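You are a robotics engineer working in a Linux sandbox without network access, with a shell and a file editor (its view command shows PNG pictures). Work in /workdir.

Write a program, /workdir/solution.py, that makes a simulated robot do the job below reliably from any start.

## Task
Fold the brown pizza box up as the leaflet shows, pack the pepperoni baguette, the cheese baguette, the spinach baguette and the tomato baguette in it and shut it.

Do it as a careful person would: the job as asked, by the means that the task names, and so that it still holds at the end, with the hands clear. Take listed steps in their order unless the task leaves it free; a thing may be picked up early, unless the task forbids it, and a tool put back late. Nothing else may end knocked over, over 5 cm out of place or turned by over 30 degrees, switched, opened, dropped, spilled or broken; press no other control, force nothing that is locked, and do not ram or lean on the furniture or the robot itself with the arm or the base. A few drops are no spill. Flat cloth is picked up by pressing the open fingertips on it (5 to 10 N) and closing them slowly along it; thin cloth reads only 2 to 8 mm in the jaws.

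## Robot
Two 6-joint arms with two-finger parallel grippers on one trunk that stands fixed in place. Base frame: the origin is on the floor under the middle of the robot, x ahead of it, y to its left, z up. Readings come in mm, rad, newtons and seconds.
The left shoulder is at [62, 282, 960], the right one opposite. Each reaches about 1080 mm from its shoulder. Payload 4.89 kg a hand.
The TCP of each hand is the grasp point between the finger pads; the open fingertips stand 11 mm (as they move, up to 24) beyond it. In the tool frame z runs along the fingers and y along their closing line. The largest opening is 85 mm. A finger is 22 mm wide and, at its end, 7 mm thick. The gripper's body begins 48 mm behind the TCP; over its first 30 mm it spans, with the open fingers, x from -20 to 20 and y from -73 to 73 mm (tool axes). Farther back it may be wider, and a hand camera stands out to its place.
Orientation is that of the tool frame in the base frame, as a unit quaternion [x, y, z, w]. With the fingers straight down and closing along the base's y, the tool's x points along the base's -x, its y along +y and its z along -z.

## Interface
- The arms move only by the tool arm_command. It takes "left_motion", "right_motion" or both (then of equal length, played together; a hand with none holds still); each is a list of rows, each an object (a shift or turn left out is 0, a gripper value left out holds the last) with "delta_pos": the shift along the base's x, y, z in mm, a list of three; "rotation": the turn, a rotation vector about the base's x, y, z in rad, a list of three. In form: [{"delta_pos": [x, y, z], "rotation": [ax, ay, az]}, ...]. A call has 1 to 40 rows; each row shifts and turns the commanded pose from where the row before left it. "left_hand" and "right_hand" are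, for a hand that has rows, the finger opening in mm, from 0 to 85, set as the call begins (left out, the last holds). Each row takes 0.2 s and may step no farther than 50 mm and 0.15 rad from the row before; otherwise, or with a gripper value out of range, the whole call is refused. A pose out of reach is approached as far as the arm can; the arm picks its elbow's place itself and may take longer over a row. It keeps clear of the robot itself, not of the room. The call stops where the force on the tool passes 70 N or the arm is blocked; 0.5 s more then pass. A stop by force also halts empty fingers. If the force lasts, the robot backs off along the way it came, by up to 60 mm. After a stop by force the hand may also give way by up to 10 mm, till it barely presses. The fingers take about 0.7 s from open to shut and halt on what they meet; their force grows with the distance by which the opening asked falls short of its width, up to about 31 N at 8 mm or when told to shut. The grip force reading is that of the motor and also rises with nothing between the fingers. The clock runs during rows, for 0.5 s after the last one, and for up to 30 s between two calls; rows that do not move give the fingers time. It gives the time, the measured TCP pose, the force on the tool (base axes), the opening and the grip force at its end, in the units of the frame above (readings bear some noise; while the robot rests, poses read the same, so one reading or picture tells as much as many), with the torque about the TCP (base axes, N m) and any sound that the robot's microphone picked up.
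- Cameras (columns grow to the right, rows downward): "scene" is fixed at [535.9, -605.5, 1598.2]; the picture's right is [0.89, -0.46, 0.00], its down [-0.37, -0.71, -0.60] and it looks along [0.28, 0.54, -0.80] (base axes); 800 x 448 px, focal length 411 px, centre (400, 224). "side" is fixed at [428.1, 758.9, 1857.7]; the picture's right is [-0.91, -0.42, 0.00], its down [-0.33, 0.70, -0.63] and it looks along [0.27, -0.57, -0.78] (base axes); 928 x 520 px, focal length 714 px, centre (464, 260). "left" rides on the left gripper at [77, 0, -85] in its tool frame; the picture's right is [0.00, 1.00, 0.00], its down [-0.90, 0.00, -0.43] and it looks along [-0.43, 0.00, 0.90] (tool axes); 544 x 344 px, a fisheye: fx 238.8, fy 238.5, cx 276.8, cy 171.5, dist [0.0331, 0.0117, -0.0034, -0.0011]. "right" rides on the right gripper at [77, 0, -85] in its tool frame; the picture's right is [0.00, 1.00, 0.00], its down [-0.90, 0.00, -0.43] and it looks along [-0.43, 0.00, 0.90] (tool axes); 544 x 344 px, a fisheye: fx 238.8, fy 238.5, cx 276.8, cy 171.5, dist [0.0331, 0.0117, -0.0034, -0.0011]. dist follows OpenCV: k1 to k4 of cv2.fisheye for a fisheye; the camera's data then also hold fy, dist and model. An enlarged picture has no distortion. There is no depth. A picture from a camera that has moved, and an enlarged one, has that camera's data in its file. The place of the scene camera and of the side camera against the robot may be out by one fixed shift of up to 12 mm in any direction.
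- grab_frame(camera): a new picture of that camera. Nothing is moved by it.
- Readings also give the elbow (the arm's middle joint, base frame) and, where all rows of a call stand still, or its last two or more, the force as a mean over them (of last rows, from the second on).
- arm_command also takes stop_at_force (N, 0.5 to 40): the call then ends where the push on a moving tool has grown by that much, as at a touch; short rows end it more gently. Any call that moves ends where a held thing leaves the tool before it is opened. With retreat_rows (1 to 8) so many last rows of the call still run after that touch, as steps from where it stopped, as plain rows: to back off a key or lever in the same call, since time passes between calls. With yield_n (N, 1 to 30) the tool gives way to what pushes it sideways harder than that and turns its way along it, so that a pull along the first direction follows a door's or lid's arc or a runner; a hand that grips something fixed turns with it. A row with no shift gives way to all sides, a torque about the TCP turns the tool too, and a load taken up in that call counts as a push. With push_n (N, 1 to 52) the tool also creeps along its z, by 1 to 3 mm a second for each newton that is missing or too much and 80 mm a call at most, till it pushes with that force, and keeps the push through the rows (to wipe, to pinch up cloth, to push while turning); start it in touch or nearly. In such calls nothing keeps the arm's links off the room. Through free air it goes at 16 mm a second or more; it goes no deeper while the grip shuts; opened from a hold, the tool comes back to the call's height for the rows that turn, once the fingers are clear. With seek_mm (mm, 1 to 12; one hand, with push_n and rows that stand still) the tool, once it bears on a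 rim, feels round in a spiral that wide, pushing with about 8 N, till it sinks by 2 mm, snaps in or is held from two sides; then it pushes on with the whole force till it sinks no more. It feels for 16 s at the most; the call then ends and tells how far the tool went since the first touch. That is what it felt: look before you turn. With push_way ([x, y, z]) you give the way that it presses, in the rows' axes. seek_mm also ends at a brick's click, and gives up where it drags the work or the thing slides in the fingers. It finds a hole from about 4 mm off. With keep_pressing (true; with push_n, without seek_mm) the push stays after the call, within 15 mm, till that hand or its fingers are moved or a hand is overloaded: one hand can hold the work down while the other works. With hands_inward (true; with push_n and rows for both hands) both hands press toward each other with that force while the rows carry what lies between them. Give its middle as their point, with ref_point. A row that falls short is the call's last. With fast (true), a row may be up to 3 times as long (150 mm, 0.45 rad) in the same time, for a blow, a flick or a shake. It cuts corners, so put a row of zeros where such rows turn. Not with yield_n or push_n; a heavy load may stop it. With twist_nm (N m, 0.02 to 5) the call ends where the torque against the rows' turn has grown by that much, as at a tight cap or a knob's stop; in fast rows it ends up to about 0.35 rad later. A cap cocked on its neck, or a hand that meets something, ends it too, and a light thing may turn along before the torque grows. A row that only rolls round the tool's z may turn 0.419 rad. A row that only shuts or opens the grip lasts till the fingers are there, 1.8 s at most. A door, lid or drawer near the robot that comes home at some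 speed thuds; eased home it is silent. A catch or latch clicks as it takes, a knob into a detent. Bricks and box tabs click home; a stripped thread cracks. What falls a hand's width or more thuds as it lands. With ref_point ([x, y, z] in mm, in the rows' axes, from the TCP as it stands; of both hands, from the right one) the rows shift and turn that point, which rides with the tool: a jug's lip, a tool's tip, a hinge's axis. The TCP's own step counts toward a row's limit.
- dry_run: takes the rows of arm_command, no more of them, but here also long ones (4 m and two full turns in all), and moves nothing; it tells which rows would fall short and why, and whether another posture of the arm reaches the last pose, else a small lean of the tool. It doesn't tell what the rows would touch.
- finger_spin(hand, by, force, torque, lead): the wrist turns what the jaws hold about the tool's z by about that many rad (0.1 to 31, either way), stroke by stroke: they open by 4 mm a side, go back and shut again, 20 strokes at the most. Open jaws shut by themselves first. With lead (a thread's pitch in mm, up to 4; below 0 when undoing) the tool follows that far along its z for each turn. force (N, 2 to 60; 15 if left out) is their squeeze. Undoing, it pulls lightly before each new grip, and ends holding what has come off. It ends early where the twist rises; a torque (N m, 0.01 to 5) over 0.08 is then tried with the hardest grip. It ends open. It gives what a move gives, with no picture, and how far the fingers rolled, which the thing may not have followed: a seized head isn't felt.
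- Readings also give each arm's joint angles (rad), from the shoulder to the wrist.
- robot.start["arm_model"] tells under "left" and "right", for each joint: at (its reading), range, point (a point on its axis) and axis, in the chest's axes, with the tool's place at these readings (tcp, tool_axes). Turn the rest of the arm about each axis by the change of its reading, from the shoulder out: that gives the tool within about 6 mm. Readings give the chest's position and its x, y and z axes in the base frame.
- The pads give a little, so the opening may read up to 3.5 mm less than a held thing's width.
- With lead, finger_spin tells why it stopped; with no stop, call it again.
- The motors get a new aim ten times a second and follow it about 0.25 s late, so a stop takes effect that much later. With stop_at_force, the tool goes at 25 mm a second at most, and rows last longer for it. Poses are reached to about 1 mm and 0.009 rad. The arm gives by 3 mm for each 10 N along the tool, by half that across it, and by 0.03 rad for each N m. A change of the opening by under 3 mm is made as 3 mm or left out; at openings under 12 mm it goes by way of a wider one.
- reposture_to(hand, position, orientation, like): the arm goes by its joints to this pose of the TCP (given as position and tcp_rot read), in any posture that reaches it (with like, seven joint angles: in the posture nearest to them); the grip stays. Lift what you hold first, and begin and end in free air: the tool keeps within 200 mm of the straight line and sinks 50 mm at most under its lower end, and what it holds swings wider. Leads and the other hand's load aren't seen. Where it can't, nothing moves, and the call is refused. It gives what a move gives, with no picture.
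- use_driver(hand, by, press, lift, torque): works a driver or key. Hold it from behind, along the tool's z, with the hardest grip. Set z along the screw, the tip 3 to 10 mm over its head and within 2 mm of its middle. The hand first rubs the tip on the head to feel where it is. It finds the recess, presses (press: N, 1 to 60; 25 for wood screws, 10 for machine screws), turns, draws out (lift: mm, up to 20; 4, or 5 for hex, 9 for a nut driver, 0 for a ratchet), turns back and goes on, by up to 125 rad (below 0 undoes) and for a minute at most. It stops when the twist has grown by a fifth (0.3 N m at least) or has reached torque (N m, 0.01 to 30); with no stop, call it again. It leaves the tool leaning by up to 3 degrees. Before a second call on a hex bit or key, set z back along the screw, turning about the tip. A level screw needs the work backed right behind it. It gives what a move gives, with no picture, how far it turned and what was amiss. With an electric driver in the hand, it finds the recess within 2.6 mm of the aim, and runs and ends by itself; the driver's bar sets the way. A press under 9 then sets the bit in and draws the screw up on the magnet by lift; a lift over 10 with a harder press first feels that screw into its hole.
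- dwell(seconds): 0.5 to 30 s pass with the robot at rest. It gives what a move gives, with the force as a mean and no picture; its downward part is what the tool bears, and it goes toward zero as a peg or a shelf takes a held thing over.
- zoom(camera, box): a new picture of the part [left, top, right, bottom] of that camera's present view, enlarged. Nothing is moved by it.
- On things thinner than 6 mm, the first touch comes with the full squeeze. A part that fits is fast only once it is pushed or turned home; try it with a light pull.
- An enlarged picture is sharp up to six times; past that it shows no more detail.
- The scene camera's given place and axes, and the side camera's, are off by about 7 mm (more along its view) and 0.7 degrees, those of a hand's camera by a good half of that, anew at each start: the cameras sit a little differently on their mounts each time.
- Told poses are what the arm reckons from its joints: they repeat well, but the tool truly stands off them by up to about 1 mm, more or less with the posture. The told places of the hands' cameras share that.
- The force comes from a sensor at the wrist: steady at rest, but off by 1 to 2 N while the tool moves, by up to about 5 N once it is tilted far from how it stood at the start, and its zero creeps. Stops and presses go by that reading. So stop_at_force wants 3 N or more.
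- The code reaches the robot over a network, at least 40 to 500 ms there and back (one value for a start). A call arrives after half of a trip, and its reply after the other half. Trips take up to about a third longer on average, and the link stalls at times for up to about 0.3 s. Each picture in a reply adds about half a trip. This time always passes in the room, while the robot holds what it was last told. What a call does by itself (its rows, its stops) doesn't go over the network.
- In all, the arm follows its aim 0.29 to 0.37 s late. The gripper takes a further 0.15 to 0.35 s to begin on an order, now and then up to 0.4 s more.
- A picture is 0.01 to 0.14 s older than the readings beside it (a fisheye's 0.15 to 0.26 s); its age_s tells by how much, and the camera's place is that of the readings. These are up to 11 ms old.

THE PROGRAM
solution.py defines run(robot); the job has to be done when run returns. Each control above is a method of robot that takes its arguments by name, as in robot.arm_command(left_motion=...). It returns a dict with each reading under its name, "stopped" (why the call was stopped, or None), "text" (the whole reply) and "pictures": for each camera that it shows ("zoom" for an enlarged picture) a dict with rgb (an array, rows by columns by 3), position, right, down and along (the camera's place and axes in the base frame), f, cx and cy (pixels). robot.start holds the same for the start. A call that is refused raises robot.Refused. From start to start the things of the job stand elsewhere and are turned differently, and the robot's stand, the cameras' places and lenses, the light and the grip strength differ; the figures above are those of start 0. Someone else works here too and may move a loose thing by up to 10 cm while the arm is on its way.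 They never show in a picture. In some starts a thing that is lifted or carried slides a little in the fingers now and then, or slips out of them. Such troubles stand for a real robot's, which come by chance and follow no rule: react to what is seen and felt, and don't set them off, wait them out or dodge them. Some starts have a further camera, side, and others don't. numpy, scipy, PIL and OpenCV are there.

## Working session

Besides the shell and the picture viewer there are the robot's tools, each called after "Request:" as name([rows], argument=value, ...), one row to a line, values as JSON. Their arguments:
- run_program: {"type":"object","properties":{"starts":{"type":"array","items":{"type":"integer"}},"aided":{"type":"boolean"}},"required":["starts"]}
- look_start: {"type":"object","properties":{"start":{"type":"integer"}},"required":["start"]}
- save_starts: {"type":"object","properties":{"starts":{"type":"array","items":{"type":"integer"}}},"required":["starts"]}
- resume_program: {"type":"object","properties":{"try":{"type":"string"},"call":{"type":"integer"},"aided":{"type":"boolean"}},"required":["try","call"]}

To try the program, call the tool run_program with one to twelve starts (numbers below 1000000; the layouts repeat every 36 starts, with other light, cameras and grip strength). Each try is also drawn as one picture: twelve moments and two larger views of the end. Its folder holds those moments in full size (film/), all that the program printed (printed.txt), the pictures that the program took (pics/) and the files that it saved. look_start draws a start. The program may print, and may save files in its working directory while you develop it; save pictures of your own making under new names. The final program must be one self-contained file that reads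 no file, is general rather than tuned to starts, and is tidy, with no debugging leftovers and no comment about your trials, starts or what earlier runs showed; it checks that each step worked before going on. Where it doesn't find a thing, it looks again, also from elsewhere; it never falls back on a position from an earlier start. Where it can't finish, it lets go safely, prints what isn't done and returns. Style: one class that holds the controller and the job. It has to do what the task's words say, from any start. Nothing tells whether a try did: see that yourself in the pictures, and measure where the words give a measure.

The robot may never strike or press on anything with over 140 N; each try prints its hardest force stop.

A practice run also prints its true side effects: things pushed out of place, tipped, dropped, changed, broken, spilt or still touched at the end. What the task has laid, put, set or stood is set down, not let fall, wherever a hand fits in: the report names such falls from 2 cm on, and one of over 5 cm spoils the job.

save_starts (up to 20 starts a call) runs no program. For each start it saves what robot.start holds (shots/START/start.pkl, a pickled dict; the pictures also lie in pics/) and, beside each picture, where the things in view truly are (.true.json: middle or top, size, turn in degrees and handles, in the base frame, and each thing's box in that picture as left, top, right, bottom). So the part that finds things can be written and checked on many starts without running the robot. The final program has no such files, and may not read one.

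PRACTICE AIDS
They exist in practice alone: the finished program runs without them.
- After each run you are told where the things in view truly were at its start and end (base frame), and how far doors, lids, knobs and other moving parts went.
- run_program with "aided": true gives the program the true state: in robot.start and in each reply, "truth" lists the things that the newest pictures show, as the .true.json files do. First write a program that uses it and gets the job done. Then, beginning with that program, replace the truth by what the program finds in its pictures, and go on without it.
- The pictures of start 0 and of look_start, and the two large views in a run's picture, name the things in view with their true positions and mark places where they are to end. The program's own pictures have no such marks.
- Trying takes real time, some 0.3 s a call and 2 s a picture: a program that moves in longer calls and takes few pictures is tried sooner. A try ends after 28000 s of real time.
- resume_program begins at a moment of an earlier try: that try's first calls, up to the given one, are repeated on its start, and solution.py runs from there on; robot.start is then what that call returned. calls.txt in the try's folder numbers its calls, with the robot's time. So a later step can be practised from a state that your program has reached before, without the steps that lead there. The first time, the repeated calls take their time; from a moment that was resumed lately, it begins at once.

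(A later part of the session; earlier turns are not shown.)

```bash
cd /workdir && cat src/f_paths.py src/g_fold.py src/y_job.py src/z_run.py
```

```text
    # ------------------------------------------------------------------ the hands' paths, in the box frame

    @staticmethod
    def hold_ways(hand, y, turns=(0, 20)):
        """Both fingertips on the base, the hand leaning away from the other one."""
        aways = [(angle, turn(UP, SIDE[hand] * angle) @ EY * SIDE[hand]) for angle in turns]
        return [[tool_pose((0.8 * angle, y, height), leaning(away, 35, -away), fingertip(50)) for height in (110, 20, -3)]
                for angle, away in aways]

    @staticmethod
    def carry_ways(hand):
        """The right hand's fingers astride the near side, or the left hand's astride the front wall."""
        x, y, along = (0, 83, -EX) if hand == 'left' else (-120, -10, -EY)
        return [[tool_pose((x, y, height), leaning(along, lean, along)) for height in (130, 22 + lean / 5)] for lean in (0, 12, 24)]

    @staticmethod
    def lifter(out, camera_side, opening):
        """Axes and working pad of an open hand that takes a flat panel by the edge that faces out."""
        axes = leaning(out, np.degrees(5 / opening), camera_side)
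        return axes, pad_toward(out, axes, opening)

    def side_pose(self, x, angle, short=0, lap=0):
        """The pad at the edge of a side that stands at this angle, so far short of it and so far down its face."""
        reach = (53 - short, max(53 - 0.3 * short - lap / max(sin(angle), 1e-3), 0)) if angle <= 90 else (53 - lap, 53 - lap)
        return tool_pose((x * (119 + reach[0] * cos(angle)), -20, reach[1] * sin(angle)), *self.lifter(x * EX, -EY, 85))

    @staticmethod
    def ear_ways(x, y):
        """The shut fingers sweep low round an ear's crease.  They never lean toward it: pushed at its top, it jams."""
        ways, back = [], 3 - 3 * x
        for along in (8, 16, 24, 30):
            axes = tool_axes(vec(sin(back), -y * sin(along), -cos(back) * cos(along)), y * EY)
            ways.append([tool_pose((x * (119.8 - 46 * sin(a) + 14 * cos(a)), y * (83.2 + 46 * cos(a) + 14 * sin(a)), 16), axes)
                         for a in np.arange(-35, 136, 8.5)])
        return ways

    def front_pose(self, angle, radius):
        """The pad at the far edge of the front wall's three panels, seen from their crease."""
        return tool_pose((0, 86.5 + radius * cos(angle), radius * sin(angle)), *self.lifter(EY, -EX, 50))

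    @staticmethod
    def roll_in_pose(y, z, lean, opening):
        """The open hand that rolls the inner wall over with the pad that is farther in."""
        axes = leaning(EY, lean, -EX)
        return tool_pose((0, y, z), axes, pad_toward(-EY, axes, opening))

    @staticmethod
    def lid_frame(back, lid):
        """The middle of the lid's crease, the way along the lid from it, and the normal of the lid's inner face."""
        along = [vec(0, -cos(angle), sin(angle)) for angle in (back, back + lid, back + lid + 90)]
        return vec(0, -86.5, 1.5) + 53.2 * along[0], along[1], along[2]

    def flap_pose(self, back, lid, flap=0, depth=26):
        """The fingers on both faces of the lid's flap, so deep over its edge."""
        crease, along, _ = self.lid_frame(back, lid)
        out = self.lid_frame(back, lid + flap)[1]
        return tool_pose(crease + 163.3 * along + (42.6 - depth) * out, tool_axes(-out, -EX))

    def fork_pose(self, x, back, lid, wing, height=120):
        """The fingers, coming down along the lid, on both faces of a wing."""
        crease, along, normal = self.lid_frame(back, lid)
        out = x * EX * cos(wing) + normal * sin(wing)
        return tool_pose(crease + x * 114.6 * EX + height * along + 33 * out, tool_axes(-along, -x * out))

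    def squeeze_pose(self, x, back, lid, inset, height, opening, swing, away=0):
        """One pad behind the lid and the other swung round to press a wing onto the lid's inner face."""
        crease, along, normal = self.lid_frame(back, lid)
        fingers, across = -(along * cos(35) + x * EX * sin(35)), x * EX * cos(35) - along * sin(35)
        span, sideways = across * cos(swing) + normal * sin(swing), normal * cos(swing) - across * sin(swing)
        point = crease + x * EX * (114.6 - inset) + height * along - 1.5 * normal - 10 * sideways + opening / 2 * span - away * fingers
        return tool_pose(point, tool_axes(fingers, x * sideways), fingertip(opening))

    @staticmethod
    def nudge_pose(y, z, lean):
        """The corner of the shut fingertips at a point before the box, the hand leaning away from it."""
        return tool_pose((0, y, z), leaning(EY, lean, EY), vec(-9, 0, 23.5))

    def lid_push_pose(self, back, lid, height, lean=55, away=2):
        """The open hand's leading pad on the lid's outer face."""
        crease, along, normal = self.lid_frame(back, lid)
        axes = leaning(-EY, lean, -EX)
        return tool_pose(crease + height * along - away * normal, axes, pad_toward(EY, axes, 76))

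    def straddle_pose(self, rise):
        """One pad keeps the back wall upright while the other holds the lid down at this angle over the box."""
        along, normal = vec(cos(rise), sin(rise)), vec(-sin(rise), cos(rise))
        gap = vec(1.7, 9.7) + 0.5 * normal
        height = np.sqrt((gap @ along) ** 2 - gap @ gap + 76 ** 2) - gap @ along
        lean = np.degrees(np.arctan2(*(gap + height * along)[::-1]))
        return self.lid_push_pose(90, 90 - rise, height, min(lean, 55), 0.5)

    def tray_tasks(self):
        tasks = [('right', [[self.side_pose(1, angle) for angle in (0, 90)]]),
                 ('left', self.hold_ways('left', 50)), ('right', self.hold_ways('right', -55)),
                 ('left', [[self.front_pose(0, 116), self.front_pose(60, 110), self.roll_in_pose(178, 62, 20, 58), self.roll_in_pose(76, 11, 0, 12)]])]
        return [('left' if y > 0 else 'right', [way[::10] for way in self.ear_ways(x, y)]) for x in (1, -1) for y in (1, -1)] + tasks

    def lid_tasks(self):
        reach = [tool_pose((0, -352, 100), *self.lifter(-EY, -EX, 85))] + [self.flap_pose(back, 22) for back in (13, 50, 91)]
        return [('right', [reach + [self.flap_pose(55, 12, 0, -30)]]), ('left', self.hold_ways('left', 10, (0, 25, 50)))]

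    def wing_tasks(self):
        path = [self.flap_pose(40, 11, *pose) for pose in ((0, -40), (96, 26), (55, -40))]
        for x in (1, -1):
            path += [self.fork_pose(x, *pose) for pose in ((38, 11, 0, 230), (50, 12, 60), (50, 12, 115), (42, 12, 64, 230))]
            path += [self.squeeze_pose(x, *pose) for pose in ((26, 11, 15, 140, 64, 30, 100), (58, 11, 15, 140, 64, 30),
                                                              (58, 11, 50, 128, 23, 90), (38, 11, 30, 128, 64, 90, 110))]
        return [('right', [path]), ('left', self.hold_ways('left', -5, (0, 25, 50)))]

    def pack_tasks(self):
        setting = [[tool_pose((x, -4, z), leaning(-EX, 0, side * EY)) for x in (-55, 55) for z in (9, 105)] for side in (1, -1)]
        return [('left', setting), ('left', [[self.nudge_pose(*pose) for pose in ((135, 135, 35), (90, 42, 45), (55, 120, 10))]]),
                ('right', [[self.lid_push_pose(39, 10, 260, 55, 40), self.lid_push_pose(39, 10, 150), self.straddle_pose(50), self.straddle_pose(1)]])]

    # ------------------------------------------------------------------ keeping track of the box

    def survey(self):
        """Find the blank, the table's edge, the board and what stands behind them."""
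        def views_from(x, y, z, lean):
            goals = {hand: (vec(x, SIDE[hand] * y, z), leaning(-EX, lean, -EX)) for hand in HANDS}
            self.drive({hand: self.glide(hand, self.aim[hand], goals[hand]) for hand in HANDS}, dict.fromkeys(HANDS, 85), rest=3)
            return [self.look(hand) for hand in HANDS]

        views = views_from(520, 280, 1120, 10)
        for x, y, z, lean in ((600, 200, 1100, 10), (640, 380, 1150, 15), (480, 180, 1180, 15)):
            views += views_from(x, y, z, lean)
            guesses = self.search_box(views[-2:], vec(x + 160, -100, 0), {}, 340, range(-72, 73, 6))
            self.place, _, share = max((self.fit_box(views, guess, {}, (16, 10, 6)) for guess in guesses), key=lambda fit: fit[2])
            self.board = self.find_board(views)
            if share > 0.25 and self.board is not None:
                break
        else:
            raise Unfinished('the blank and the board were not both found')
        self.edge = self.find_table_edge(views)
        pairs = zip(views_from(630, 200, 1110, 40), views_from(630, 255, 1110, 40))
        self.obstacles = np.vstack([self.find_obstacles(*pair) for pair in pairs])
        self.map_room()

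    def locate(self, hand, guesses=({},), held=None):
        """Bring the box's place and folds up to date, trying each guess at new folds; tell how far it had moved."""
        for _ in range(3):
            view = self.look(hand)
            if held is not None:
                view['card'][held(view)] = np.nan
            shapes = [{**self.folds, **guess} for guess in guesses]
            fits = [self.fit_box([view], self.place, folds) for folds in shapes]
            if max(fit[2] for fit in fits) < 0.65:
                fits += [self.fit_box([view], place, folds) for folds in shapes
                         for place in self.search_box([view], self.place, folds, 130, range(-30, 31, 6))]
            fits = [fit for fit in fits if fit[2] > 0.4]
            if fits:
                before = self.place
                self.place, self.folds, _ = min(fits, key=lambda fit: self.mismatch(view, *fit[:2]))
                return np.linalg.norm((self.place - before) * (1, 1, 3))
            position, rot = self.aim[hand]
            self.drive({hand: [(position + 30 * unit(self.base[hand] - position) + 45 * UP, rot)]}, rest=3)
        raise Unfinished('the box was lost from sight')

    def hover(self, hand, pose, opening=None, held=None):
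        """Bring the hand to a pose over the box, and keep to that pose if the box proves to lie elsewhere."""
        for _ in range(4):
            self.fly(hand, pose, opening, rest=3)
            if self.locate(hand, held=held) < 12:
                return

    def overlook(self, hand, point, camera_side=-EX, opening=None):
        """Hold the hand over a point, leaning toward its shoulder as far as its reach asks."""
        foot = vec(point[0], point[1], 0)
        home = (self.local((self.base[hand], np.eye(3)))[0] - foot) * (1, 1, 0)
        ways = [[tool_pose(foot - point[2] * axes[:, 2] / cos(lean), axes)]
                for lean in (0, 7, 14, 21, 28, 35) for axes in [leaning(home, lean, camera_side)]]
        self.fly(hand, ways[self.easiest(hand, ways)][0], opening, rest=3)

    def calibrate_hands(self):
        """Let each hand view the flat blank with its camera turned three ways."""
        views = []
        for hand, y in (('right', -130), ('left', 20)):
            self.park(OTHER[hand])
            for angle, height in ((-80, 220), (0, 150), (80, 220)):
                self.overlook(hand, (-20, y, height), turn(UP, angle) @ -EX, 85)
                views.append(self.look(hand))
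                if self.fit_box(views[-1:], self.place, {}, (16, 10, 6))[2] < 0.25:
                    self.locate(hand)
                    views = views[-1:]
        self.calibrate(views)

    # ------------------------------------------------------------------ holding and shifting the box

    def hold(self, hand, y, turns=(0, 20)):
        """Press the base onto the table until the hand is next moved."""
        ways = self.hold_ways(hand, y, turns)
        above, near, through = ways[self.easiest(hand, ways)]
        self.hover(hand, above, 50)
        self.follow(hand, [near], rest=0)
        self.follow(hand, [through], step=5, rest=0, stop_at_force=4)
        self.follow(hand, [], rest=5, push_n=40, push_way=[0, 0, -1], keep_pressing=True)
        if self.force(hand)[2] < 20 or abs(self.spot(hand, fingertip(50))[2] - 3) > 12:
            raise Blocked('the box could not be held down')

    def make_room(self, hand, tasks, overhang):
        """If need be, carry the box by a wall to where the arms can do the tasks; tell whether it was carried."""
        ways = self.carry_ways(hand)
        for tries in range(3):
            goal = self.choose_place(tasks + [(hand, ways)], overhang)
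            if (goal == self.place).all():
                return tries > 0
            self.park(OTHER[hand])
            self.rise(hand, 150)
            above, astride = ways[self.ease(hand, ways, np.array([self.place, goal])).min(1).argmax()]
            self.hover(hand, above, 40)
            self.follow(hand, [astride], rest=0)
            if self.grip(hand, 0) < 14:
                start, path = self.place, []
                for share in np.linspace(0, 1, int(np.linalg.norm((goal - start) * (1, 1, 3)) / 12) + 2):
                    self.place = start + share * (goal - start)
                    path.append(self.world(shifted(astride, UP / 2)))
                self.drive({hand: path})
            self.grip(hand, 40)
            self.follow(hand, [above], rest=0)
            self.overlook(hand, (-30, 0, 190))
            self.locate(hand)
        return True

    # ------------------------------------------------------------------ folding

    def persist(self, step, what, *args):
        """Do a step, which tells whether it worked, up to three times."""
        for again in range(3):
            try:
                if step(*args):
                    return
            except Blocked:
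                self.let_go()
        raise Unfinished(what)

    def let_go(self):
        for hand in HANDS:
            self.aim[hand] = self.pose(hand)
            self.rise(hand, 150)

    def feel_edge(self, hand, pose, out, tip, push):
        """Set the pad down beside a flat edge and press on that; tell how far off the edge is, and the pad's preload."""
        self.follow(hand, [shifted(pose, 6 * out + 7.5 * UP)], rest=3)
        idle = self.force(hand) @ out
        self.follow(hand, [shifted(pose, 6 * out - 3.5 * UP)], step=2, rest=0, stop_at_force=3)
        edge = pose[0] + pose[1] @ tip
        shift = -3 * out + UP * max(self.spot(hand, tip)[2] - edge[2], -2)
        for _ in range(5):
            self.follow(hand, [shifted(pose, shift)], step=3)
            missing = push - (self.force(hand) @ out - idle)
            if missing < 0.15 * push:
                preload = (self.spot(hand, tip) - edge - shift) @ out
                return shift + preload * out, preload
            shift -= out * min(3, missing / 2.2)
        raise Blocked('the edge of the card was not felt')

    def fold_side(self, x):
        """Ease a side's edge up with a pad's friction, then push it well over so that it stays upright."""
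        name, shift, preload = ('side', x), np.zeros(3), 4
        self.hover('right', shifted(self.side_pose(x, 0, -6), 110 * UP), 85)

        def stroke(poses, rest=2):
            self.follow('right', [shifted(self.side_pose(x, *pose), shift) for pose in poses], rest=rest)

        if self.folds.get(name, 0) < 10:
            shift, preload = self.feel_edge('right', self.side_pose(x, 0), x * EX, self.lifter(x * EX, -EY, 85)[1], 14)
            stroke([(angle, preload) for angle in np.linspace(3, 30, 9)])
            stroke([(30, -3), (0, -4)], 0)
        else:
            stroke([(0, -6)], 0)
        stroke([(a, np.interp(a, (10, 20, 50), (0, preload, 1)), min(12, 0.69 * a)) for a in np.linspace(10, 90, 17)])
        stroke([(angle, 0, 12) for angle in np.linspace(95, 152, 10)])
        self.wait(8)
        stroke([(angle, 0, 12) for angle in (152, 137, 122, 106, 91, 70)] + [(60, -8, 12)], 0)
        self.rise('right', 130)
        self.overlook('right', (x * 60, -20, 130), -EY)
        self.locate('right', [{name: angle, ('ear', x, 1): -angle / 7, ('ear', x, -1): -angle / 7} for angle in (0, 45, 86)])
        return self.folds[name] > 70

    def fold_ear(self, hand, x, y):
        """Push an ear round with the shut fingers, well past square."""
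        name, ways = ('ear', x, y), self.ear_ways(x, y)
        path = ways[self.easiest(hand, ways)]
        self.hover(hand, shifted(path[0], 95 * UP), 0)
        self.follow(hand, path[:1])
        if self.follow(hand, path, stop_at_force=10):
            self.wait(6)
            self.follow(hand, path[:9:-2], rest=0)
        self.rise(hand, 135)
        self.overlook(hand, (x * 40, y * 70, 120), y * EY)
        self.locate(hand, [{name: angle} for angle in (-10, 20, 80)])
        return self.folds[name] > 55

    def raise_front(self):
        """Ease the front wall's far edge up with a pad's friction, then curl the wall over the ears."""
        self.hover('left', shifted(self.front_pose(0, 116), 110 * UP), 50)
        shift, preload = np.zeros(3), 4

        def stroke(poses, rest=2):
            self.follow('left', [shifted(self.front_pose(*pose), shift) for pose in poses], rest=rest)

        def curl(angles):
            return [(a, np.interp(a, (0, 22, 45, 70, 90, 110, 122), (110 - preload, 108 - preload, 97, 89, 83, 78, 74))) for a in angles]

        if self.folds.get('front', 0) < 10:
            shift, preload = self.feel_edge('left', self.front_pose(0, 110), EY, self.lifter(EY, -EX, 50)[1], 14)
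            stroke(curl(np.linspace(3, 30, 11)), 8)
            stroke([(27, 108), (15, 113)], 0)
        stroke([(0, 115)])
        stroke(curl(np.linspace(0, 122, 33)))
        self.wait(5)
        stroke([(110, 82), (95, 90), (80, 110), (64, 145)], 0)
        self.overlook('left', (0, 110, 140))
        self.locate('left', [{'front': angle, 'top': angle} for angle in (0, 15, 42)])
        return self.folds['front'] + self.folds['top'] > 50

    def lock_front(self):
        """Roll the inner wall down over the ears, then pinch and rock the double wall until its tabs click home."""
        self.clicks = 0
        self.fly('left', self.roll_in_pose(178, 125, 20, 58), 58)
        self.follow('left', [self.roll_in_pose(178, 62, 20, 58)])
        self.follow('left', [self.roll_in_pose(*pose, 58) for pose in ((158, 70, 25), (140, 80, 30), (118, 87, 30))], step=8, rest=0)
        for pose in ((95, 90, 30, 58), (68, 86, 30, 58), (49, 74, 25, 58), (39, 57, 20, 58), (41, 40, 14, 53),
                     (48, 27, 8, 45), (58, 17, 3, 34), (68, 13, 0, 23), (76, 11, 0, 12)):
            self.follow('left', [self.roll_in_pose(*pose)], pose[3], step=6)
        self.grip('left', 0)
        self.wait(8)
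        locked = False
        for _ in range(6):
            for lean in (8, 0, -6, 0):
                self.follow('left', [tool_pose((0, 78, 26), leaning(EY, lean, -EX), vec(0, 0, 14))])
            locked = self.clicks > 0 and self.opening('left') < 10.5
            if locked:
                break
        self.grip('left', 30)
        self.rise('left', 150)
        if locked:
            self.folds.update(LOCKED)
            self.fixed = set(LOCKED)
        return locked

    def fold_sides(self):
        """Step 2 of the leaflet.  The first side gives a grip by which to bring the rest within reach."""
        self.park('right')
        self.hold('left', 50, (0, 20, 40))
        self.persist(self.fold_side, 'a side is not folded up', -1)
        if self.make_room('right', self.tray_tasks(), 25):
            self.fly('right', tool_pose((-60, -180, 190), leaning(EY, 0, -EY)), rest=0)
            self.hold('left', 50)
        self.persist(self.fold_side, 'a side is not folded up', 1)

    def fold_ears(self):
        """Step 3 of the leaflet."""
        for x in (1, -1):
            self.persist(self.fold_ear, 'a back ear is not folded in', 'right', x, -1)
        self.fly('right', tool_pose((-20, -200, 170), leaning(EY, 0, -EX)), rest=0)
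        self.rise('left', 150)
        self.overlook('left', (-40, 220, 190))
        self.hold('right', -55)
        for x in (-1, 1):
            self.persist(self.fold_ear, 'a front ear is not folded in', 'left', x, 1)

    def fold_front(self):
        """Steps 4 and 5 of the leaflet."""
        self.persist(self.raise_front, 'the front wall is not folded up')
        self.persist(self.lock_front, 'the inner wall is not locked')
        self.rise('right', 150)

    def check_lid(self, guesses):
        """Look down on the raised lid and tell how its panels stand."""
        self.rise('right', 300)
        self.overlook('right', (0, -130, 290), -EX, 85)
        self.locate('right', guesses)

    def raise_lid(self):
        """Ease the lid's far end up, pinch it and pull it over so that the back wall is creased."""
        axes, tip = self.lifter(-EY, -EX, 85)

        def end(lid, short=0):
            crease, along, _ = self.lid_frame(0.55 * lid, lid)
            return crease + (205.9 - short) * along

        self.hover('right', tool_pose((0, -352, 130), axes, tip), 85)
        if self.folds.get('back', 0) + self.folds.get('lid', 0) < 3:
            shift, preload = self.feel_edge('right', tool_pose(end(0) - 1.5 * UP, axes, tip), -EY, tip, 9)
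            self.follow('right', [tool_pose(end(lid, preload) - 1.5 * UP + shift, axes, tip) for lid in np.linspace(0, 21, 14)], rest=6)
            self.follow('right', [tool_pose((0, -365, 120), axes, tip)])
        tip = pad_toward(-EY, axes, 60)
        self.follow('right', [tool_pose((0, y, z), leaning(-EY, 35, -EX), tip) for y, z in ((-352, 60), (-352, 6))], 60)
        self.follow('right', [tool_pose((0, -333, 6), leaning(-EY, 35, -EX), tip)])
        self.follow('right', [tool_pose(end(lid) + 24 * axes[:, 2], axes, tip)
                              for lid in np.linspace(6, 18, 6) for axes in [leaning(-EY, 35 + 0.8 * lid, -EX)]])
        self.follow('right', [self.flap_pose(13, 22, 3)], 0, rest=6)
        self.follow('right', [self.flap_pose(back, 22) for back in np.linspace(16, 91, 19)])
        self.wait(6)
        self.follow('right', [self.flap_pose(*angles) for angles in np.linspace((88, 22), (55, 12), 7)])
        self.grip('right', 70)
        self.follow('right', [self.flap_pose(55, 12, 0, -30)], rest=0)
        self.check_lid([{'back': back, 'lid': lid} for back, lid in ((0, 0), (2, 8), (20, 10), (40, 10))])
        return self.folds['back'] > 28

    def fold_wing(self, x):
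        """Roll a wing in between the fingers, then squeeze it onto the lid so that it stays square."""
        name, back = ('wing', x), self.folds['back'] - 2
        start = min(self.folds.get(name, 0), 64)

        def fork(poses, opening=None, rest=2):
            self.follow('right', [self.fork_pose(x, *pose) for pose in poses], opening, rest=rest)

        def squeeze(poses, rest=2):
            self.follow('right', [self.squeeze_pose(x, pose[0], 11, *pose[1:]) for pose in poses], poses[-1][3], rest=rest)

        self.fly('right', shifted(self.fork_pose(x, back, 11, start, 230), 70 * UP), 60, rest=0)
        if start < 40:
            fork([(back, 11, start, 230), (back, 11, start)])
            fork([(45, 12, start), (50, 12, start)], 0, 4)
            fork([(50, 12, wing) for wing in np.linspace(start + 8, 115, 16)])
            self.wait(3)
            fork([(50, 12, wing) for wing in np.linspace(108, 64, 6)] + [(back + 4, 12, 64)], rest=0)
            self.grip('right', 30)
            fork([(back + 4, 12, 64, 230)], rest=0)
        self.fly('right', self.squeeze_pose(x, back - 12, 11, 15, 140, 64, 30, 100), 64, rest=0)
        squeeze([(back - 12, 15, 140, 64, 30)])
        squeeze([(angle, 15, 140, 64, 30) for angle in np.linspace(back - 2, 58, 3)])
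        squeeze([(58, 13, 138, 54, 35), (58, 12, 136, 44, 40)])
        squeeze([(58, inset, 135, 44, swing) for inset, swing in np.linspace((15, 43), (30, 52), 4)])
        squeeze([(58, inset, height, 33, swing) for inset, height, swing in np.linspace((30, 134, 58), (50, 128, 90), 7)])
        squeeze([(58, 50, 128, 23, 90)], 4)
        self.wait(7)
        squeeze([(58, 50, 128, 64, 90)])
        squeeze([(48, 40, 128, 64, 90), (back, 30, 128, 64, 90), (back, 30, 128, 64, 90, 110)], 0)
        self.check_lid([{name: angle} for angle in (0, 55, 90)])
        return self.folds[name] > 75

    def fold_flap(self):
        """Pinch the flap and roll it in."""
        back, start = self.folds['back'], self.folds.get('flap', 0)
        self.fly('right', shifted(self.flap_pose(back, 11, start, -40), 50 * UP), 60, rest=0)
        self.follow('right', [self.flap_pose(back, 11, start, -40), self.flap_pose(back, 11, start)])
        self.grip('right', 0)
        self.follow('right', [self.flap_pose(back, 11, flap) for flap in np.linspace(start + 8, 96, 13)])
        self.wait(5)
        self.follow('right', [self.flap_pose(back, 11, flap) for flap in np.linspace(90, 55, 6)])
        self.grip('right', 40)
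        self.follow('right', [self.flap_pose(back, 11, 55, -40)], rest=0)
        self.check_lid([{'flap': angle} for angle in (0, 25, 55)])
        return self.folds['flap'] > 38

    def fold_back(self):
        """Step 6 of the leaflet."""
        self.make_room('left', self.lid_tasks(), 25)
        self.park('right')
        self.rise('left', 150)
        self.hold('left', 10, (0, 25, 50))
        self.persist(self.raise_lid, 'the back wall is not folded up')

    def fold_lid(self):
        """Step 7 of the leaflet."""
        if self.make_room('left', self.wing_tasks(), 15):
            self.hold('left', -5, (0, 25, 50))
        self.check_lid([{}])
        for x in (-1, 1):
            self.persist(self.fold_wing, 'a wing of the lid is not folded in', x)
        self.persist(self.fold_flap, 'the flap of the lid is not folded in')

    # ------------------------------------------------------------------ the job

    def stages(self):
        return [(self.survey, 'finding the blank'), (self.calibrate_hands, 'measuring the blank'),
                (self.fold_sides, 'the sides'), (self.fold_ears, 'the ears'), (self.fold_front, 'the front wall'),
                (self.fold_back, 'the back wall'), (self.fold_lid, "the lid's wings and flap")]

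    def run(self):
        stages = self.stages()
        while stages:
            try:
                stages[0][0]()
            except (Unfinished, self.robot.Refused) as trouble:
                print(f'Stopped: {trouble}. Not done: ' + ', '.join(name for _, name in stages) + '.')
                self.let_go()
                return
            stages.pop(0)
        print('The box is folded, packed and shut.')


def run(robot):
    PizzaBoxJob(robot).run()
```

```bash
cd /workdir && cat src/c_vision.py src/d_scene.py src/e_plan.py; cat dev.py build.py lg.sh ed.py
```

```text
    # ------------------------------------------------------------------ seeing the box

    def develop(self, hand, picture):
        """A view: the picture with its brightness and its likeness to card, and the camera's told data."""
        rgb = picture['rgb'].astype(np.float32)
        log = np.log(rgb + 6)
        grey = rgb.mean(2)
        if hand not in self.cast:
            neutral = (grey > 60) & (rgb.max(2) < 245)
            self.cast[hand] = np.median((log - log.mean(2, keepdims=True))[neutral], axis=0)
        log -= self.cast[hand]
        warmth = log[..., 0] - log[..., 2]
        card = np.clip(warmth / 0.55, -0.2, 1.1)
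        card[cv2.blur(grey, (3, 3)) < 42] = np.nan
        cam = {'position': np.array(picture['position'], float), 'dist': list(picture['dist']),
               'axes': np.column_stack([picture[k] for k in ('right', 'down', 'along')]),
               'focal': vec(picture['f'], picture['fy']), 'centre': vec(picture['cx'], picture['cy']) - 0.5}
        return {'hand': hand, 'log': log, 'grey': grey, 'card': card, 'told': cam}

    def camera(self, view, mount=None):
        """The view's camera, corrected for how it truly sits on the hand."""
        mount = self.mount[view['hand']] if mount is None else mount
        cam = view['told']
        return dict(cam, position=cam['position'] + cam['axes'] @ mount[:3], axes=cam['axes'] @ turn(mount[3:6], 1),
                    swell=mount[6])

    @staticmethod
    def rim(folds, step=8):
        """Points along all panels' edges in the box frame, with each edge's way, and the panel's normal and middle."""
        rows = []
        for name, (rot, shift) in panel_frames(folds).items():
            corners = np.array([(*corner, 0) for corner in PANELS[name][3]], float) @ rot.T + shift
            for a, b in zip(corners, np.roll(corners, -1, 0)):
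                count = int(np.linalg.norm(b - a) / step + 0.01)
                rows += [(a + (b - a) * (k + 0.5) / count, unit(b - a), rot[:, 2], corners.mean(0)) for k in range(count)]
        return np.array(rows).transpose(1, 0, 2)

    @staticmethod
    def crossings(folds, eye, points):
        """How far along each ray from the eye, as a share of the way to its point, the first card lies."""
        nearest = np.full(len(points), np.inf)
        for name, (rot, shift) in panel_frames(folds).items():
            start, ways = (eye - shift) @ rot, (points - eye) @ rot
            outline = np.array(PANELS[name][3], float)
            sides = np.roll(outline, -1, 0) - outline
            for face in (-CARD / 2, CARD / 2):
                share = (face - start[2]) / (ways[:, 2] + 1e-9)
                off = (start[:2] + share[:, None] * ways[:, :2])[:, None] - outline
                across = sides[:, 0] * off[..., 1] - sides[:, 1] * off[..., 0]
                hit = (share > 0) & ((across >= 0).all(1) | (across <= 0).all(1))
                nearest[hit] = np.minimum(nearest[hit], share[hit])
        return nearest

    def silhouette(self, folds, eye, step=8):
        """The box's outline as seen from the eye (box frame): which rim points, where, and the way out."""
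        points, along, normal, middle = self.rim(folds, step)
        out = unit(np.cross(points - eye, along))
        out *= np.sign(((points - middle) * out).sum(1))[:, None]
        points = points + normal * np.sign((normal * out).sum(1))[:, None] * CARD / 2
        free = np.isinf(self.crossings(folds, eye, points + 2 * out)) & np.isinf(self.crossings(folds, eye, points + 9 * out))
        return free, points[free], out[free]

    def find_edges(self, view, place, folds, reach):
        """Match the box's outline to the card's edges in a view, looking so far to either side."""
        cam, (origin, axes) = self.camera(view), box_frame(place)
        free, points, out = self.silhouette(folds, (cam['position'] - origin) @ axes)
        world, out = origin + points @ axes.T, out @ axes.T
        pixel = np.linalg.norm(world - cam['position'], axis=1) / cam['focal'][0]
        steps = np.arange(-reach - 4, reach + 4.1, 0.5)
        profile = sample(view['card'], cam, world[:, None] + (pixel[:, None] * steps)[..., None] * out[:, None])
        fall = (profile[:, :-8] - profile[:, 8:])[:, 4:-4] + 0.5 * (profile[:, :-16] - profile[:, 16:])
        score = np.nan_to_num(fall, nan=-1) * (1 - 0.3 * (steps[8:-8] / reach) ** 2)
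        best = score.argmax(1)
        around = np.nan_to_num(profile)[np.arange(len(best))[:, None], best[:, None] + np.arange(2, 15)]
        drop = np.maximum(around[:, :-1] - around[:, 1:], 0) ** 2 + 1e-9
        shift = steps[best] + 1.25 + 0.5 * (drop @ np.arange(12)) / drop.sum(1)
        seen = np.isfinite(profile[:, len(steps) // 2 - 8:len(steps) // 2 + 9]).all(1)
        good = score.max(1) > 0.5
        target = project(cam, world + (pixel * shift)[:, None] * out)
        across = project(cam, world + out) - project(cam, world)
        return {'view': view, 'which': np.flatnonzero(free)[good], 'points': points[good], 'target': target[good],
                'across': (across / (across ** 2).sum(1, keepdims=True))[good], 'seen': max(seen.sum(), good.sum())}

    def misfit(self, match, place, bend=0, mount=None):
        """Distances between the matched edges and the outline of a box at that place."""
        origin, axes = box_frame(place)
        cam = self.camera(match['view'], mount)
        pixels = project(cam, origin + (match['points'] + bend) @ axes.T)
        return ((pixels - match['target']) * match['across']).sum(1) + cam['swell'] * np.linalg.norm(match['across'], axis=1)

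    def fit_box(self, views, place, folds, reaches=(14, 6, 3)):
        """Refine the box's place and the angles of its loose panels; also tell what share of the outline agrees."""
        place, folds = np.array(place, float), dict(folds)
        loose = [name for name in folds if name not in self.fixed]
        for reach in reaches:
            matches = [self.find_edges(view, place, folds, reach) for view in views]
            if sum(len(m['points']) for m in matches) < 20:
                return place, folds, 0.0
            rim = self.rim(folds)[0]
            sway = np.array([self.rim({**folds, name: folds.get(name, 0) + 1})[0] - rim for name in loose]).reshape(-1, *rim.shape)

            def errors(x):
                bend = np.tensordot(x[3:], sway, 1)
                return np.concatenate([self.misfit(m, place + x[:3], bend[m['which']]) for m in matches] + [0.1 * x])

            fit = least_squares(errors, np.zeros(3 + len(loose)), loss='cauchy', f_scale=reach / 3)
            place += fit.x[:3]
            folds.update({name: folds.get(name, 0) + change for name, change in zip(loose, fit.x[3:])})
        close = np.abs(fit.fun[:-len(fit.x)]) < 2.5
        return place, folds, close.sum() / max(sum(m['seen'] for m in matches), 40)

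    def search_box(self, views, guess, folds, span, yaws):
        """The places near a guess at which the box's outline best parts card from what lies around it."""
        ticks = np.arange(-span, span + 1, 10.0)
        shifts = np.array([(x, y, 0) for x in ticks for y in ticks])
        found = []
        for yaw in guess[2] + np.asarray(yaws):
            origin, axes = box_frame((guess[0], guess[1], yaw))
            total = np.zeros(len(shifts))
            for view in views:
                cam = self.camera(view)
                _, points, out = self.silhouette(folds, (cam['position'] - origin) @ axes, 25)
                inside, outside = (sample(view['card'], cam, shifts[:, None] + origin + (points + k * out) @ axes.T) for k in (-12, 12))
                total += np.nan_to_num(np.clip(inside, 0, 1) - np.clip(outside, 0, 1)).mean(1)
            found.append((total.max(), *(origin + shifts[total.argmax()])[:2], yaw))
        return [vec(*row[1:]) for row in sorted(found, reverse=True)[:3]]

    def mismatch(self, view, place, folds):
        """The number of pixels in which a view and the box's silhouette disagree."""
        cam, (origin, axes) = self.camera(view), box_frame(place)
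        drawn = np.zeros(view['card'].shape, np.uint8)
        for name, (rot, shift) in panel_frames(folds).items():
            corners = np.array([(*corner, 0) for corner in PANELS[name][3]], float) @ rot.T + shift
            outline = np.linspace(corners, np.roll(corners, -1, 0), 10, axis=1).reshape(-1, 3)
            cv2.fillPoly(drawn, [np.rint(project(cam, origin + outline @ axes.T)).astype(np.int32)], 1)
        return np.nansum(np.abs(drawn - np.clip(view['card'] / 0.3 - 0.5, 0, 1)))

    def calibrate(self, views):
        """Learn how the hand cameras sit from several views of the flat blank, and where that lies."""
        spread = np.tile([4, 4, 5, 0.4, 0.4, 0.4, 0.5], 2)
        for reach in (10, 4, 3):
            matches = [self.find_edges(view, self.place, {}, reach) for view in views]

            def errors(x):
                mounts = dict(zip(HANDS, x[3:].reshape(2, 7)))
                return np.concatenate([0.3 * self.misfit(m, x[:3], 0, mounts[m['view']['hand']]) for m in matches] + [0.4 * x[3:] / spread])

            x = least_squares(errors, np.concatenate([self.place, *(self.mount[h] for h in HANDS)]), loss='soft_l1', f_scale=0.5).x
            self.place, self.mount = x[:3], dict(zip(HANDS, x[3:].reshape(2, 7)))

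    # ------------------------------------------------------------------ seeing the table and what stands on it

    def table_map(self, view, image, height=0):
        """An image of the view, laid flat on a level plane over the table."""
        return sample(image, self.camera(view), GRID + UP * height)

    def find_table_edge(self, views):
        """The table's near edge: the unit vector into the table, and the edge's offset along it."""
        origin, axes = box_frame(self.place)
        local = (GRID - origin) @ axes
        covered = (np.abs(local[..., 0]) < 195) & (np.abs(local[..., 1] + 73) < 295)
        slopes = np.array([np.gradient(cv2.GaussianBlur(self.table_map(v, np.log(v['grey'] + 6)), (5, 5), 1.3)) for v in views])
        slope = np.ma.median(np.ma.masked_invalid(slopes), axis=0).filled(0)
        keep = ~covered & (np.isfinite(slopes[:, 0]).sum(0) >= 2)
        spots, slope = GRID[keep] - origin, slope[:, keep].T
        best = (0, None, None)
        for angle in np.arange(-75, 75.1, 0.5):
            inward = vec(cos(angle), sin(angle), 0)
            votes = np.clip(slope @ inward[:2] - np.abs(slope @ vec(inward[1], -inward[0])), 0, 0.08)
            totals, ticks = np.histogram(spots @ inward, np.arange(-450, -60, 2.0), weights=votes)
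            totals = np.convolve(totals, [1, 2, 3, 3, 2, 1], 'same')
            if totals.max() > best[0]:
                best = totals.max(), inward, ticks[totals.argmax()] + origin @ inward
        if best[0] < 15:
            raise Unfinished('the table edge was not found')
        return best[1:]

    def find_board(self, views):
        """The corners of the blue board that lies nearest to the robot, or None."""
        blue = np.fmax.reduce([self.table_map(v, v['log'][..., 2] - v['log'][..., 0], BOARD_TOP) for v in views]) > 0.8
        blue = cv2.morphologyEx(blue.astype(np.uint8), cv2.MORPH_CLOSE, np.ones((5, 5)))
        count, labels = cv2.connectedComponents(blue)
        boards = []
        for label in range(1, count):
            shape = cv2.minAreaRect(GRID[labels == label][:, :2].astype(np.float32))
            if 130 < min(shape[1]) < 230 and 250 < max(shape[1]) < 400:
                boards.append(np.column_stack([cv2.boxPoints(shape), np.full(4, TABLE + BOARD_TOP)]))
        return min(boards, key=lambda corners: np.linalg.norm(corners.mean(0)[:2]), default=None)

    def find_obstacles(self, first, second):
        """Points of the tall things on the table, by matching two views of one camera."""
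        old, new = (view['grey'].astype(np.uint8) for view in (first, second))
        clear = cv2.erode(np.isfinite(first['card']).astype(np.uint8), np.ones((3, 3)))
        marks = cv2.goodFeaturesToTrack(old, 900, 0.01, 4, mask=clear)
        eyes = [self.camera(view) for view in (first, second)]
        ways = rays(eyes[0], marks[:, 0])
        guess = project(eyes[1], eyes[0]['position'] + 650 * ways).astype(np.float32)[:, None]
        track = dict(winSize=(11, 11), maxLevel=2, flags=cv2.OPTFLOW_USE_INITIAL_FLOW)
        there = cv2.calcOpticalFlowPyrLK(old, new, marks, guess.copy(), **track)[0]
        back = cv2.calcOpticalFlowPyrLK(new, old, there, there + marks - guess, **track)[0]
        others, base = rays(eyes[1], there[:, 0]), eyes[1]['position'] - eyes[0]['position']
        normal = np.cross(ways, others)
        depth = (np.cross(base, others) * normal).sum(1) / ((normal ** 2).sum(1) + 1e-12)
        points = eyes[0]['position'] + depth[:, None] * ways
        sound = (np.linalg.norm(back - marks, axis=2)[:, 0] < 0.4) & (np.linalg.norm(project(eyes[1], points) - there[:, 0], axis=1) < 0.7)
        inward, offset = self.edge
        points = points[sound & (depth > 250) & (depth < 1200) & (points @ inward > offset + 250)
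                        & (points[:, 2] > TABLE + 45) & (points[:, 2] < TABLE + 320)]
        return points[cKDTree(points).query(points, 4)[0][:, -1] < 45] if len(points) > 4 else points[:0]

    # ------------------------------------------------------------------ finding room to work

    def map_room(self):
        """Tabulate the distance to the board and to the tall things, whose lower parts are carried on to the table."""
        low = self.obstacles[self.obstacles[:, 2] < TABLE + 130]
        feet = low - (low[:, 2:] - TABLE) * (UP + 0.4 * self.edge[0])
        a, b, _, d = self.board
        board = [a + (b - a) * u + (d - a) * v for u in np.linspace(0, 1, 30) for v in np.linspace(0, 1, 30)]
        self.room = []
        for points in (np.vstack([self.obstacles, feet, (low + feet) / 2]), np.array(board)):
            free = np.ones(ROOM_CELLS, bool)
            free[self.cells(points)] = False
            self.room.append(distance_transform_edt(free) * ROOM_CELL)
        self.room = np.minimum(self.room[0] - 20, self.room[1])

    @staticmethod
    def cells(points):
        index = np.clip(np.rint((points - ROOM_CORNER) / ROOM_CELL).astype(int), 0, np.array(ROOM_CELLS) - 1)
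        return index[..., 0], index[..., 1], index[..., 2]

    def margin(self, hand, position, rot):
        """How far poses (base frame) stay from the ends of the arm's reach and from the things around."""
        centre, zero, across = self.wrist(hand, position, rot[..., 2])
        knuckle = centre + 100 * zero
        out = knuckle - self.base[hand]
        stretch = np.sqrt((out ** 2).sum(-1) - (out * across).sum(-1) ** 2)
        limits = [817 - stretch, stretch - 180, np.linalg.norm((centre - self.base[hand])[..., :2], axis=-1) - 295,
                  3 * (172 - np.abs(self.roll(hand, position, rot)))]
        balls = [(position + rot @ spot, radius) for spot, radius in HAND_BALLS]
        balls += [(centre, 62), (knuckle, 60), (knuckle + SIDE[hand] * 134 * across, 62)]
        return np.min(limits + [self.room[self.cells(middle)] - radius for middle, radius in balls], axis=0)

    def ease(self, hand, ways, places):
        """For each of several ways (lists of poses in the box frame) and each place of the box: the least margin."""
        origins = np.column_stack([places[:, :2], np.full(len(places), TABLE)])
        axes = Rotation.from_euler('z', places[:, 2:], degrees=True).as_matrix()
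        margins = [np.min([self.margin(hand, origins + axes @ position, axes @ rot) for position, rot in way], axis=0) for way in ways]
        return np.minimum(margins, AMPLE) - 0.5 * np.arange(len(ways))[:, None]

    def easiest(self, hand, ways):
        """The index of the way to take: the first that leaves ample margin, else the one that leaves most."""
        return int(self.ease(hand, ways, self.place[None]).argmax())

    def choose_place(self, tasks, overhang):
        """The place near the present one at which the arms can best do the tasks, each a hand and its possible ways."""
        ticks = np.arange(-260, 261, 20.0)
        places = self.place + np.array(list(itertools.product(ticks, ticks, np.arange(-110, 111, 5.0))))
        places = places[(places[:, 2] > -95) & (places[:, 2] < 60) | (places == self.place).all(1)]

        def spread(points, where):
            axes = Rotation.from_euler('z', where[:, 2:], degrees=True).as_matrix()
            return np.column_stack([where[:, :2], np.full(len(where), TABLE)])[:, None] + points @ axes.transpose(0, 2, 1)

        inward, offset = self.edge
        borne = [(x, y, 0) for x in (-119, 119) for y in (-86, 86)] + ([] if 'back' in self.folds else [(40, -220, 0)])
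        places = places[(spread(np.array(borne, float), places) @ inward).min(1) > offset - overhang]
        rim = self.rim(self.folds, 40)[0]
        gaps = [self.room[self.cells(spread(rim, self.place + share * (places - self.place)))].min(1) for share in (0, 0.25, 0.5, 0.75, 1)]
        keep = np.min(gaps, axis=0) >= np.minimum(gaps[0], 15)
        places, score = places[keep], np.minimum(gaps[-1][keep], AMPLE)
        if not len(places):
            raise Unfinished('there is no room to work on the box')
        for hand, ways in tasks:
            score = np.minimum(score, self.ease(hand, ways, places).max(0))
            places, score = (values[score > min(score.max(), 0) - 60] for values in (places, score))
        change = places - self.place
        effort = 0.03 * np.linalg.norm(change[:, :2], axis=1) + 0.08 * np.abs(change[:, 2]) + 8 * change.any(1)
        return places[(score - effort).argmax()]

import pickle, time, traceback, base64
np.set_printoptions(precision=1,suppress=True,linewidth=250)
LOG=open('log.txt','w')
def log(*a): print(*a,file=LOG,flush=True)
NAMES={'right side':('side',-1),'left side':('side',1),'right front ear':('ear',-1,1),'left front ear':('ear',1,1),'right back ear':('ear',-1,-1),'left back ear':('ear',1,-1),
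 'front wall':'front','wall top':'top','inner wall':'inner','back wall':'back','lid':'lid','lid flap':'flap','right lid wing':('wing',-1),'left lid wing':('wing',1)}
def short(k): return k if isinstance(k,str) else k[0][0]+''.join('+' if v>0 else '-' for v in k[1:])
def true_place(T):
    L={'right side':(-119,0),'left side':(119,0),'back wall':(0,-86.5),'front wall':(0,86.5)}; P=[(0,0)];Q=[T['brown pizza box']['centre'][:2]]
    for k,v in L.items():
        if k in T: P.append(v); Q.append(T[k]['pivot'][:2])
    if len(P)<3: return np.array([*Q[0],(T['brown pizza box']['yaw'])%360-180])
    P=np.array(P,float);Q=np.array(Q,float); p=P-P.mean(0); q=Q-Q.mean(0)
    a=np.arctan2((p[:,0]*q[:,1]-p[:,1]*q[:,0]).sum(),(p*q).sum()); B=np.array([[np.cos(a),-np.sin(a)],[np.sin(a),np.cos(a)]])
    return np.array([*(Q.mean(0)-B@P.mean(0)),np.degrees(a)])
class Spy:
    def __init__(s,r): s._r=r; s.n=0
    def __getattr__(s,k):
        v=getattr(s._r,k)
        if k in ('start','Refused'): return v
        def f(**kw): r=v(**kw); s.n+=1; return r
        return f
KEEP=('fixed','cast','mount','place','folds','edge','board','obstacles')
class Dev(PizzaBoxJob):
    def __init__(s,robot):
        super().__init__(Spy(robot)); s.T={}; s.live={}; s.rec=open('rec.pkl','wb'); s.nv=0; s.tp=None; s.tag=''; s.states={}; s.share=0; s.ev=''
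    def truth(s,r):
        s.live={t['name'].replace('brown pizza box ',''):t for t in r.get('truth') or [] if isinstance(t,dict)}; s.T.update(s.live)
        if 'brown pizza box' in s.live: s.tp=true_place(s.live)
    def tf(s): return {v:s.T[k]['now'] for k,v in NAMES.items() if k in s.T}
    def ang(s): return ' '.join(f'{short(k)}={v:.0f}' for k,v in s.tf().items() if abs(v)>0.6)
    def note(s,r):
        super().note(r); s.truth(r)
        for l in r['text'].split('\n'):
            if 'heard' in l: log('   ',s.robot.n,l[:50])
        if r.get('stopped') and 'held thing' in r['stopped']: s.ev+=' H'
        elif r.get('stopped') and 'change' not in r['stopped']: log('   ',s.robot.n,r['stopped'][:90])
        if VERBOSE and s.place is not None and (VERBOSE is True or s.tag in VERBOSE): log('  .',s.robot.n,*[f"{h[0]} {s.spot(h,fingertip(s.opening(h)))} F{s.force(h)} o{s.opening(h)}" for h in VH],' '.join(f'{short(k)}={v:.0f}' for k,v in s.tf().items() if short(k) in VA),s.edgept())
    def edgept(s):
        if 'inner' not in VA: return ''
        t=s.tf(); al=np.cumsum([t[k] for k in ('front','top','inner')]); L=vec(53,6.7,50.3); return vec(86.5+L@cos(al),1.5+L@sin(al))
    def look(s,h):
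        r=s.robot.grab_frame(camera=h); s.truth(r); p=r['pictures'][h]; s.nv+=1
        pickle.dump(dict(i=s.nv,call=s.robot.n,tag=s.tag,hand=h,pic=dict(p,rgb=cv2.imencode('.png',p['rgb'])[1]),place=s.place,folds=dict(s.folds),mount=dict(s.mount),cast=dict(s.cast),tp=s.tp,tf=s.tf(),T=dict(s.T),pose=s.pose(h),o=s.opening(h)),s.rec); s.rec.flush()
        return s.develop(h,p)
    def fit_box(s,*a,**k):
        r=super().fit_box(*a,**k); s.share=max(s.share,r[2]); return r
    def locate(s,h,*a,**k):
        s.share=0; m=super().locate(h,*a,**k); e=s.place-s.tp if s.tp is not None else 0
        if s.share<0.65 or m>8 or np.abs(e*np.array([1,1,3])).max()>3.5: log(f'   loc v{s.nv} {s.tag} sh={s.share:.2f} mv={m:.0f} err={e}')
        if a and len(a[0])>1: s.ev+=f' v{s.nv}:'+','.join(f"{s.folds.get(k,0):.0f}/{s.tf().get(k,np.nan):.0f}" for k in list(a[0][0])[:2 if s.tag!='fold_side' else 1])
        return m
    def feel_edge(s,*a):
        r=super().feel_edge(*a); s.ev+=f' edge{r[0]} pre={r[1]:.1f}'; return r
    def choose_place(s,tasks,o):
        t=time.time(); g=super().choose_place(tasks,o); log(f'  plan {s.place}->{g} v={g[:2]@s.edge[0][:2]-s.edge[1]:.0f}',[int(s.ease(h,w,g[None]).max()) for h,w in tasks],f'{time.time()-t:.1f}s'); return g
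    def snap(s,name):
        if name in s.states and name!='end': name+="'"
        s.states[name]=(s.robot.n+CALL0,{k:pickle.loads(pickle.dumps(getattr(s,k,None))) for k in KEEP+EXTRA}); pickle.dump(s.states,open('states.pkl','wb'))
    def persist(s,step,what,*args):
        def st(*a):
            s.tag=step.__name__; s.ev=''; nm=s.tag+''.join(str(x)[:2] for x in a); s.snap(nm)
            n0=s.robot.n+CALL0
            try: r=step(*a)
            except Blocked as e: log(f' {nm} BLOCKED {e}'[:150],s.ev); raise
            log(f' {n0} {nm}','ok' if r else 'FAIL',s.ev,'' if r else s.ang()); return r
        return super().persist(st,what,*args)
    def stages(s):
        out=[]
        for f,n in super().stages():
            def g(f=f):
                s.tag=f.__name__; s.snap(f.__name__); n0=s.robot.n+CALL0; f(); s.snap('end')
                log(f"{n0} {f.__name__} done t={s.reply['t']:.0f}",s.place,'err',s.place-s.tp if s.tp is not None else '',s.ang())
            out.append((g,n,f.__name__))
        names=[o[2] for o in out]
        return [o[:2] for o in out[names.index(FIRST) if FIRST else 0:names.index(LAST)+1 if LAST else None]]
def run(robot):
    j=Dev(robot)
    try:
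        if STATE:
            for k,v in pickle.loads(base64.b64decode(STATE)).items(): setattr(j,k,v)
            if j.obstacles is not None: j.map_room()
            j.truth(robot.start)
        if CUSTOM: exec(CUSTOM,dict(globals(),j=j,robot=robot))
        else: j.run()
    except Exception: log(traceback.format_exc()[-900:])
    log('end',j.robot.n+CALL0,j.ang())
"""build.py [final] | [last=stage] [first=stage] [from=RUN:state] [v=tag,tag] [vh=left] [va=front,top] [custom=file]"""
import sys,glob,pickle,base64
a=dict(x.split('=',1) if '=' in x else (x,1) for x in sys.argv[1:])
src=''.join(open(f).read() for f in sorted(glob.glob('src/[a-y]_*.py')))
if 'final' in a: src+=open('src/z_run.py').read()
else:
    st='';c0=0
    if 'from' in a:
        r,n=a['from'].split(':'); d=glob.glob(f'runs/{r}*')[0]; c0,s=pickle.load(open(d+'/states.pkl','rb'))[n]; st=base64.b64encode(pickle.dumps(s)).decode(); print('resume',d,c0)
        a.setdefault('first',n)
    src+=f"FIRST={a.get('first')!r}; LAST={a.get('last')!r}; STATE={st!r}; CALL0={c0}; VERBOSE={a['v'].split(',') if 'v' in a else None!r}; VH={a.get('vh','left,right').split(',')!r}; VA={a.get('va','').split(',')!r}; EXTRA=('baguettes','packed'); CUSTOM={open(a['custom']).read() if 'custom' in a else ''!r}\n"+open('dev.py').read()
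compile(src,'s','exec'); open('solution.py','w').write(src); print(len(src.split('\n')),'lines')
n=$(ls runs | tail -1 | cut -c1-3); for r in runs/${1:-$n}*; do echo "== $r"; sed 's/  */ /g; s/\[ /[/g; s/\. / /g; s/\.\]/]/g' $r/log.txt | cut -c1-${W:-170}; done
def sub(f,a,b,n=1):
    f=f if '.' in f else __import__('glob').glob(f'/workdir/src/{f}_*.py')[0]
    s=open(f).read(); assert a in s,(f,a[:60]); open(f,'w').write(s.replace(a,b) if n==0 else s.replace(a,b,n))
def cut(f,a,b,new):
    f=f if '.' in f else __import__('glob').glob(f'/workdir/src/{f}_*.py')[0]
    s=open(f).read(); i=s.index(a); k=s.index(b,i) if b else len(s); open(f,'w').write(s[:i]+new+s[k:])
```

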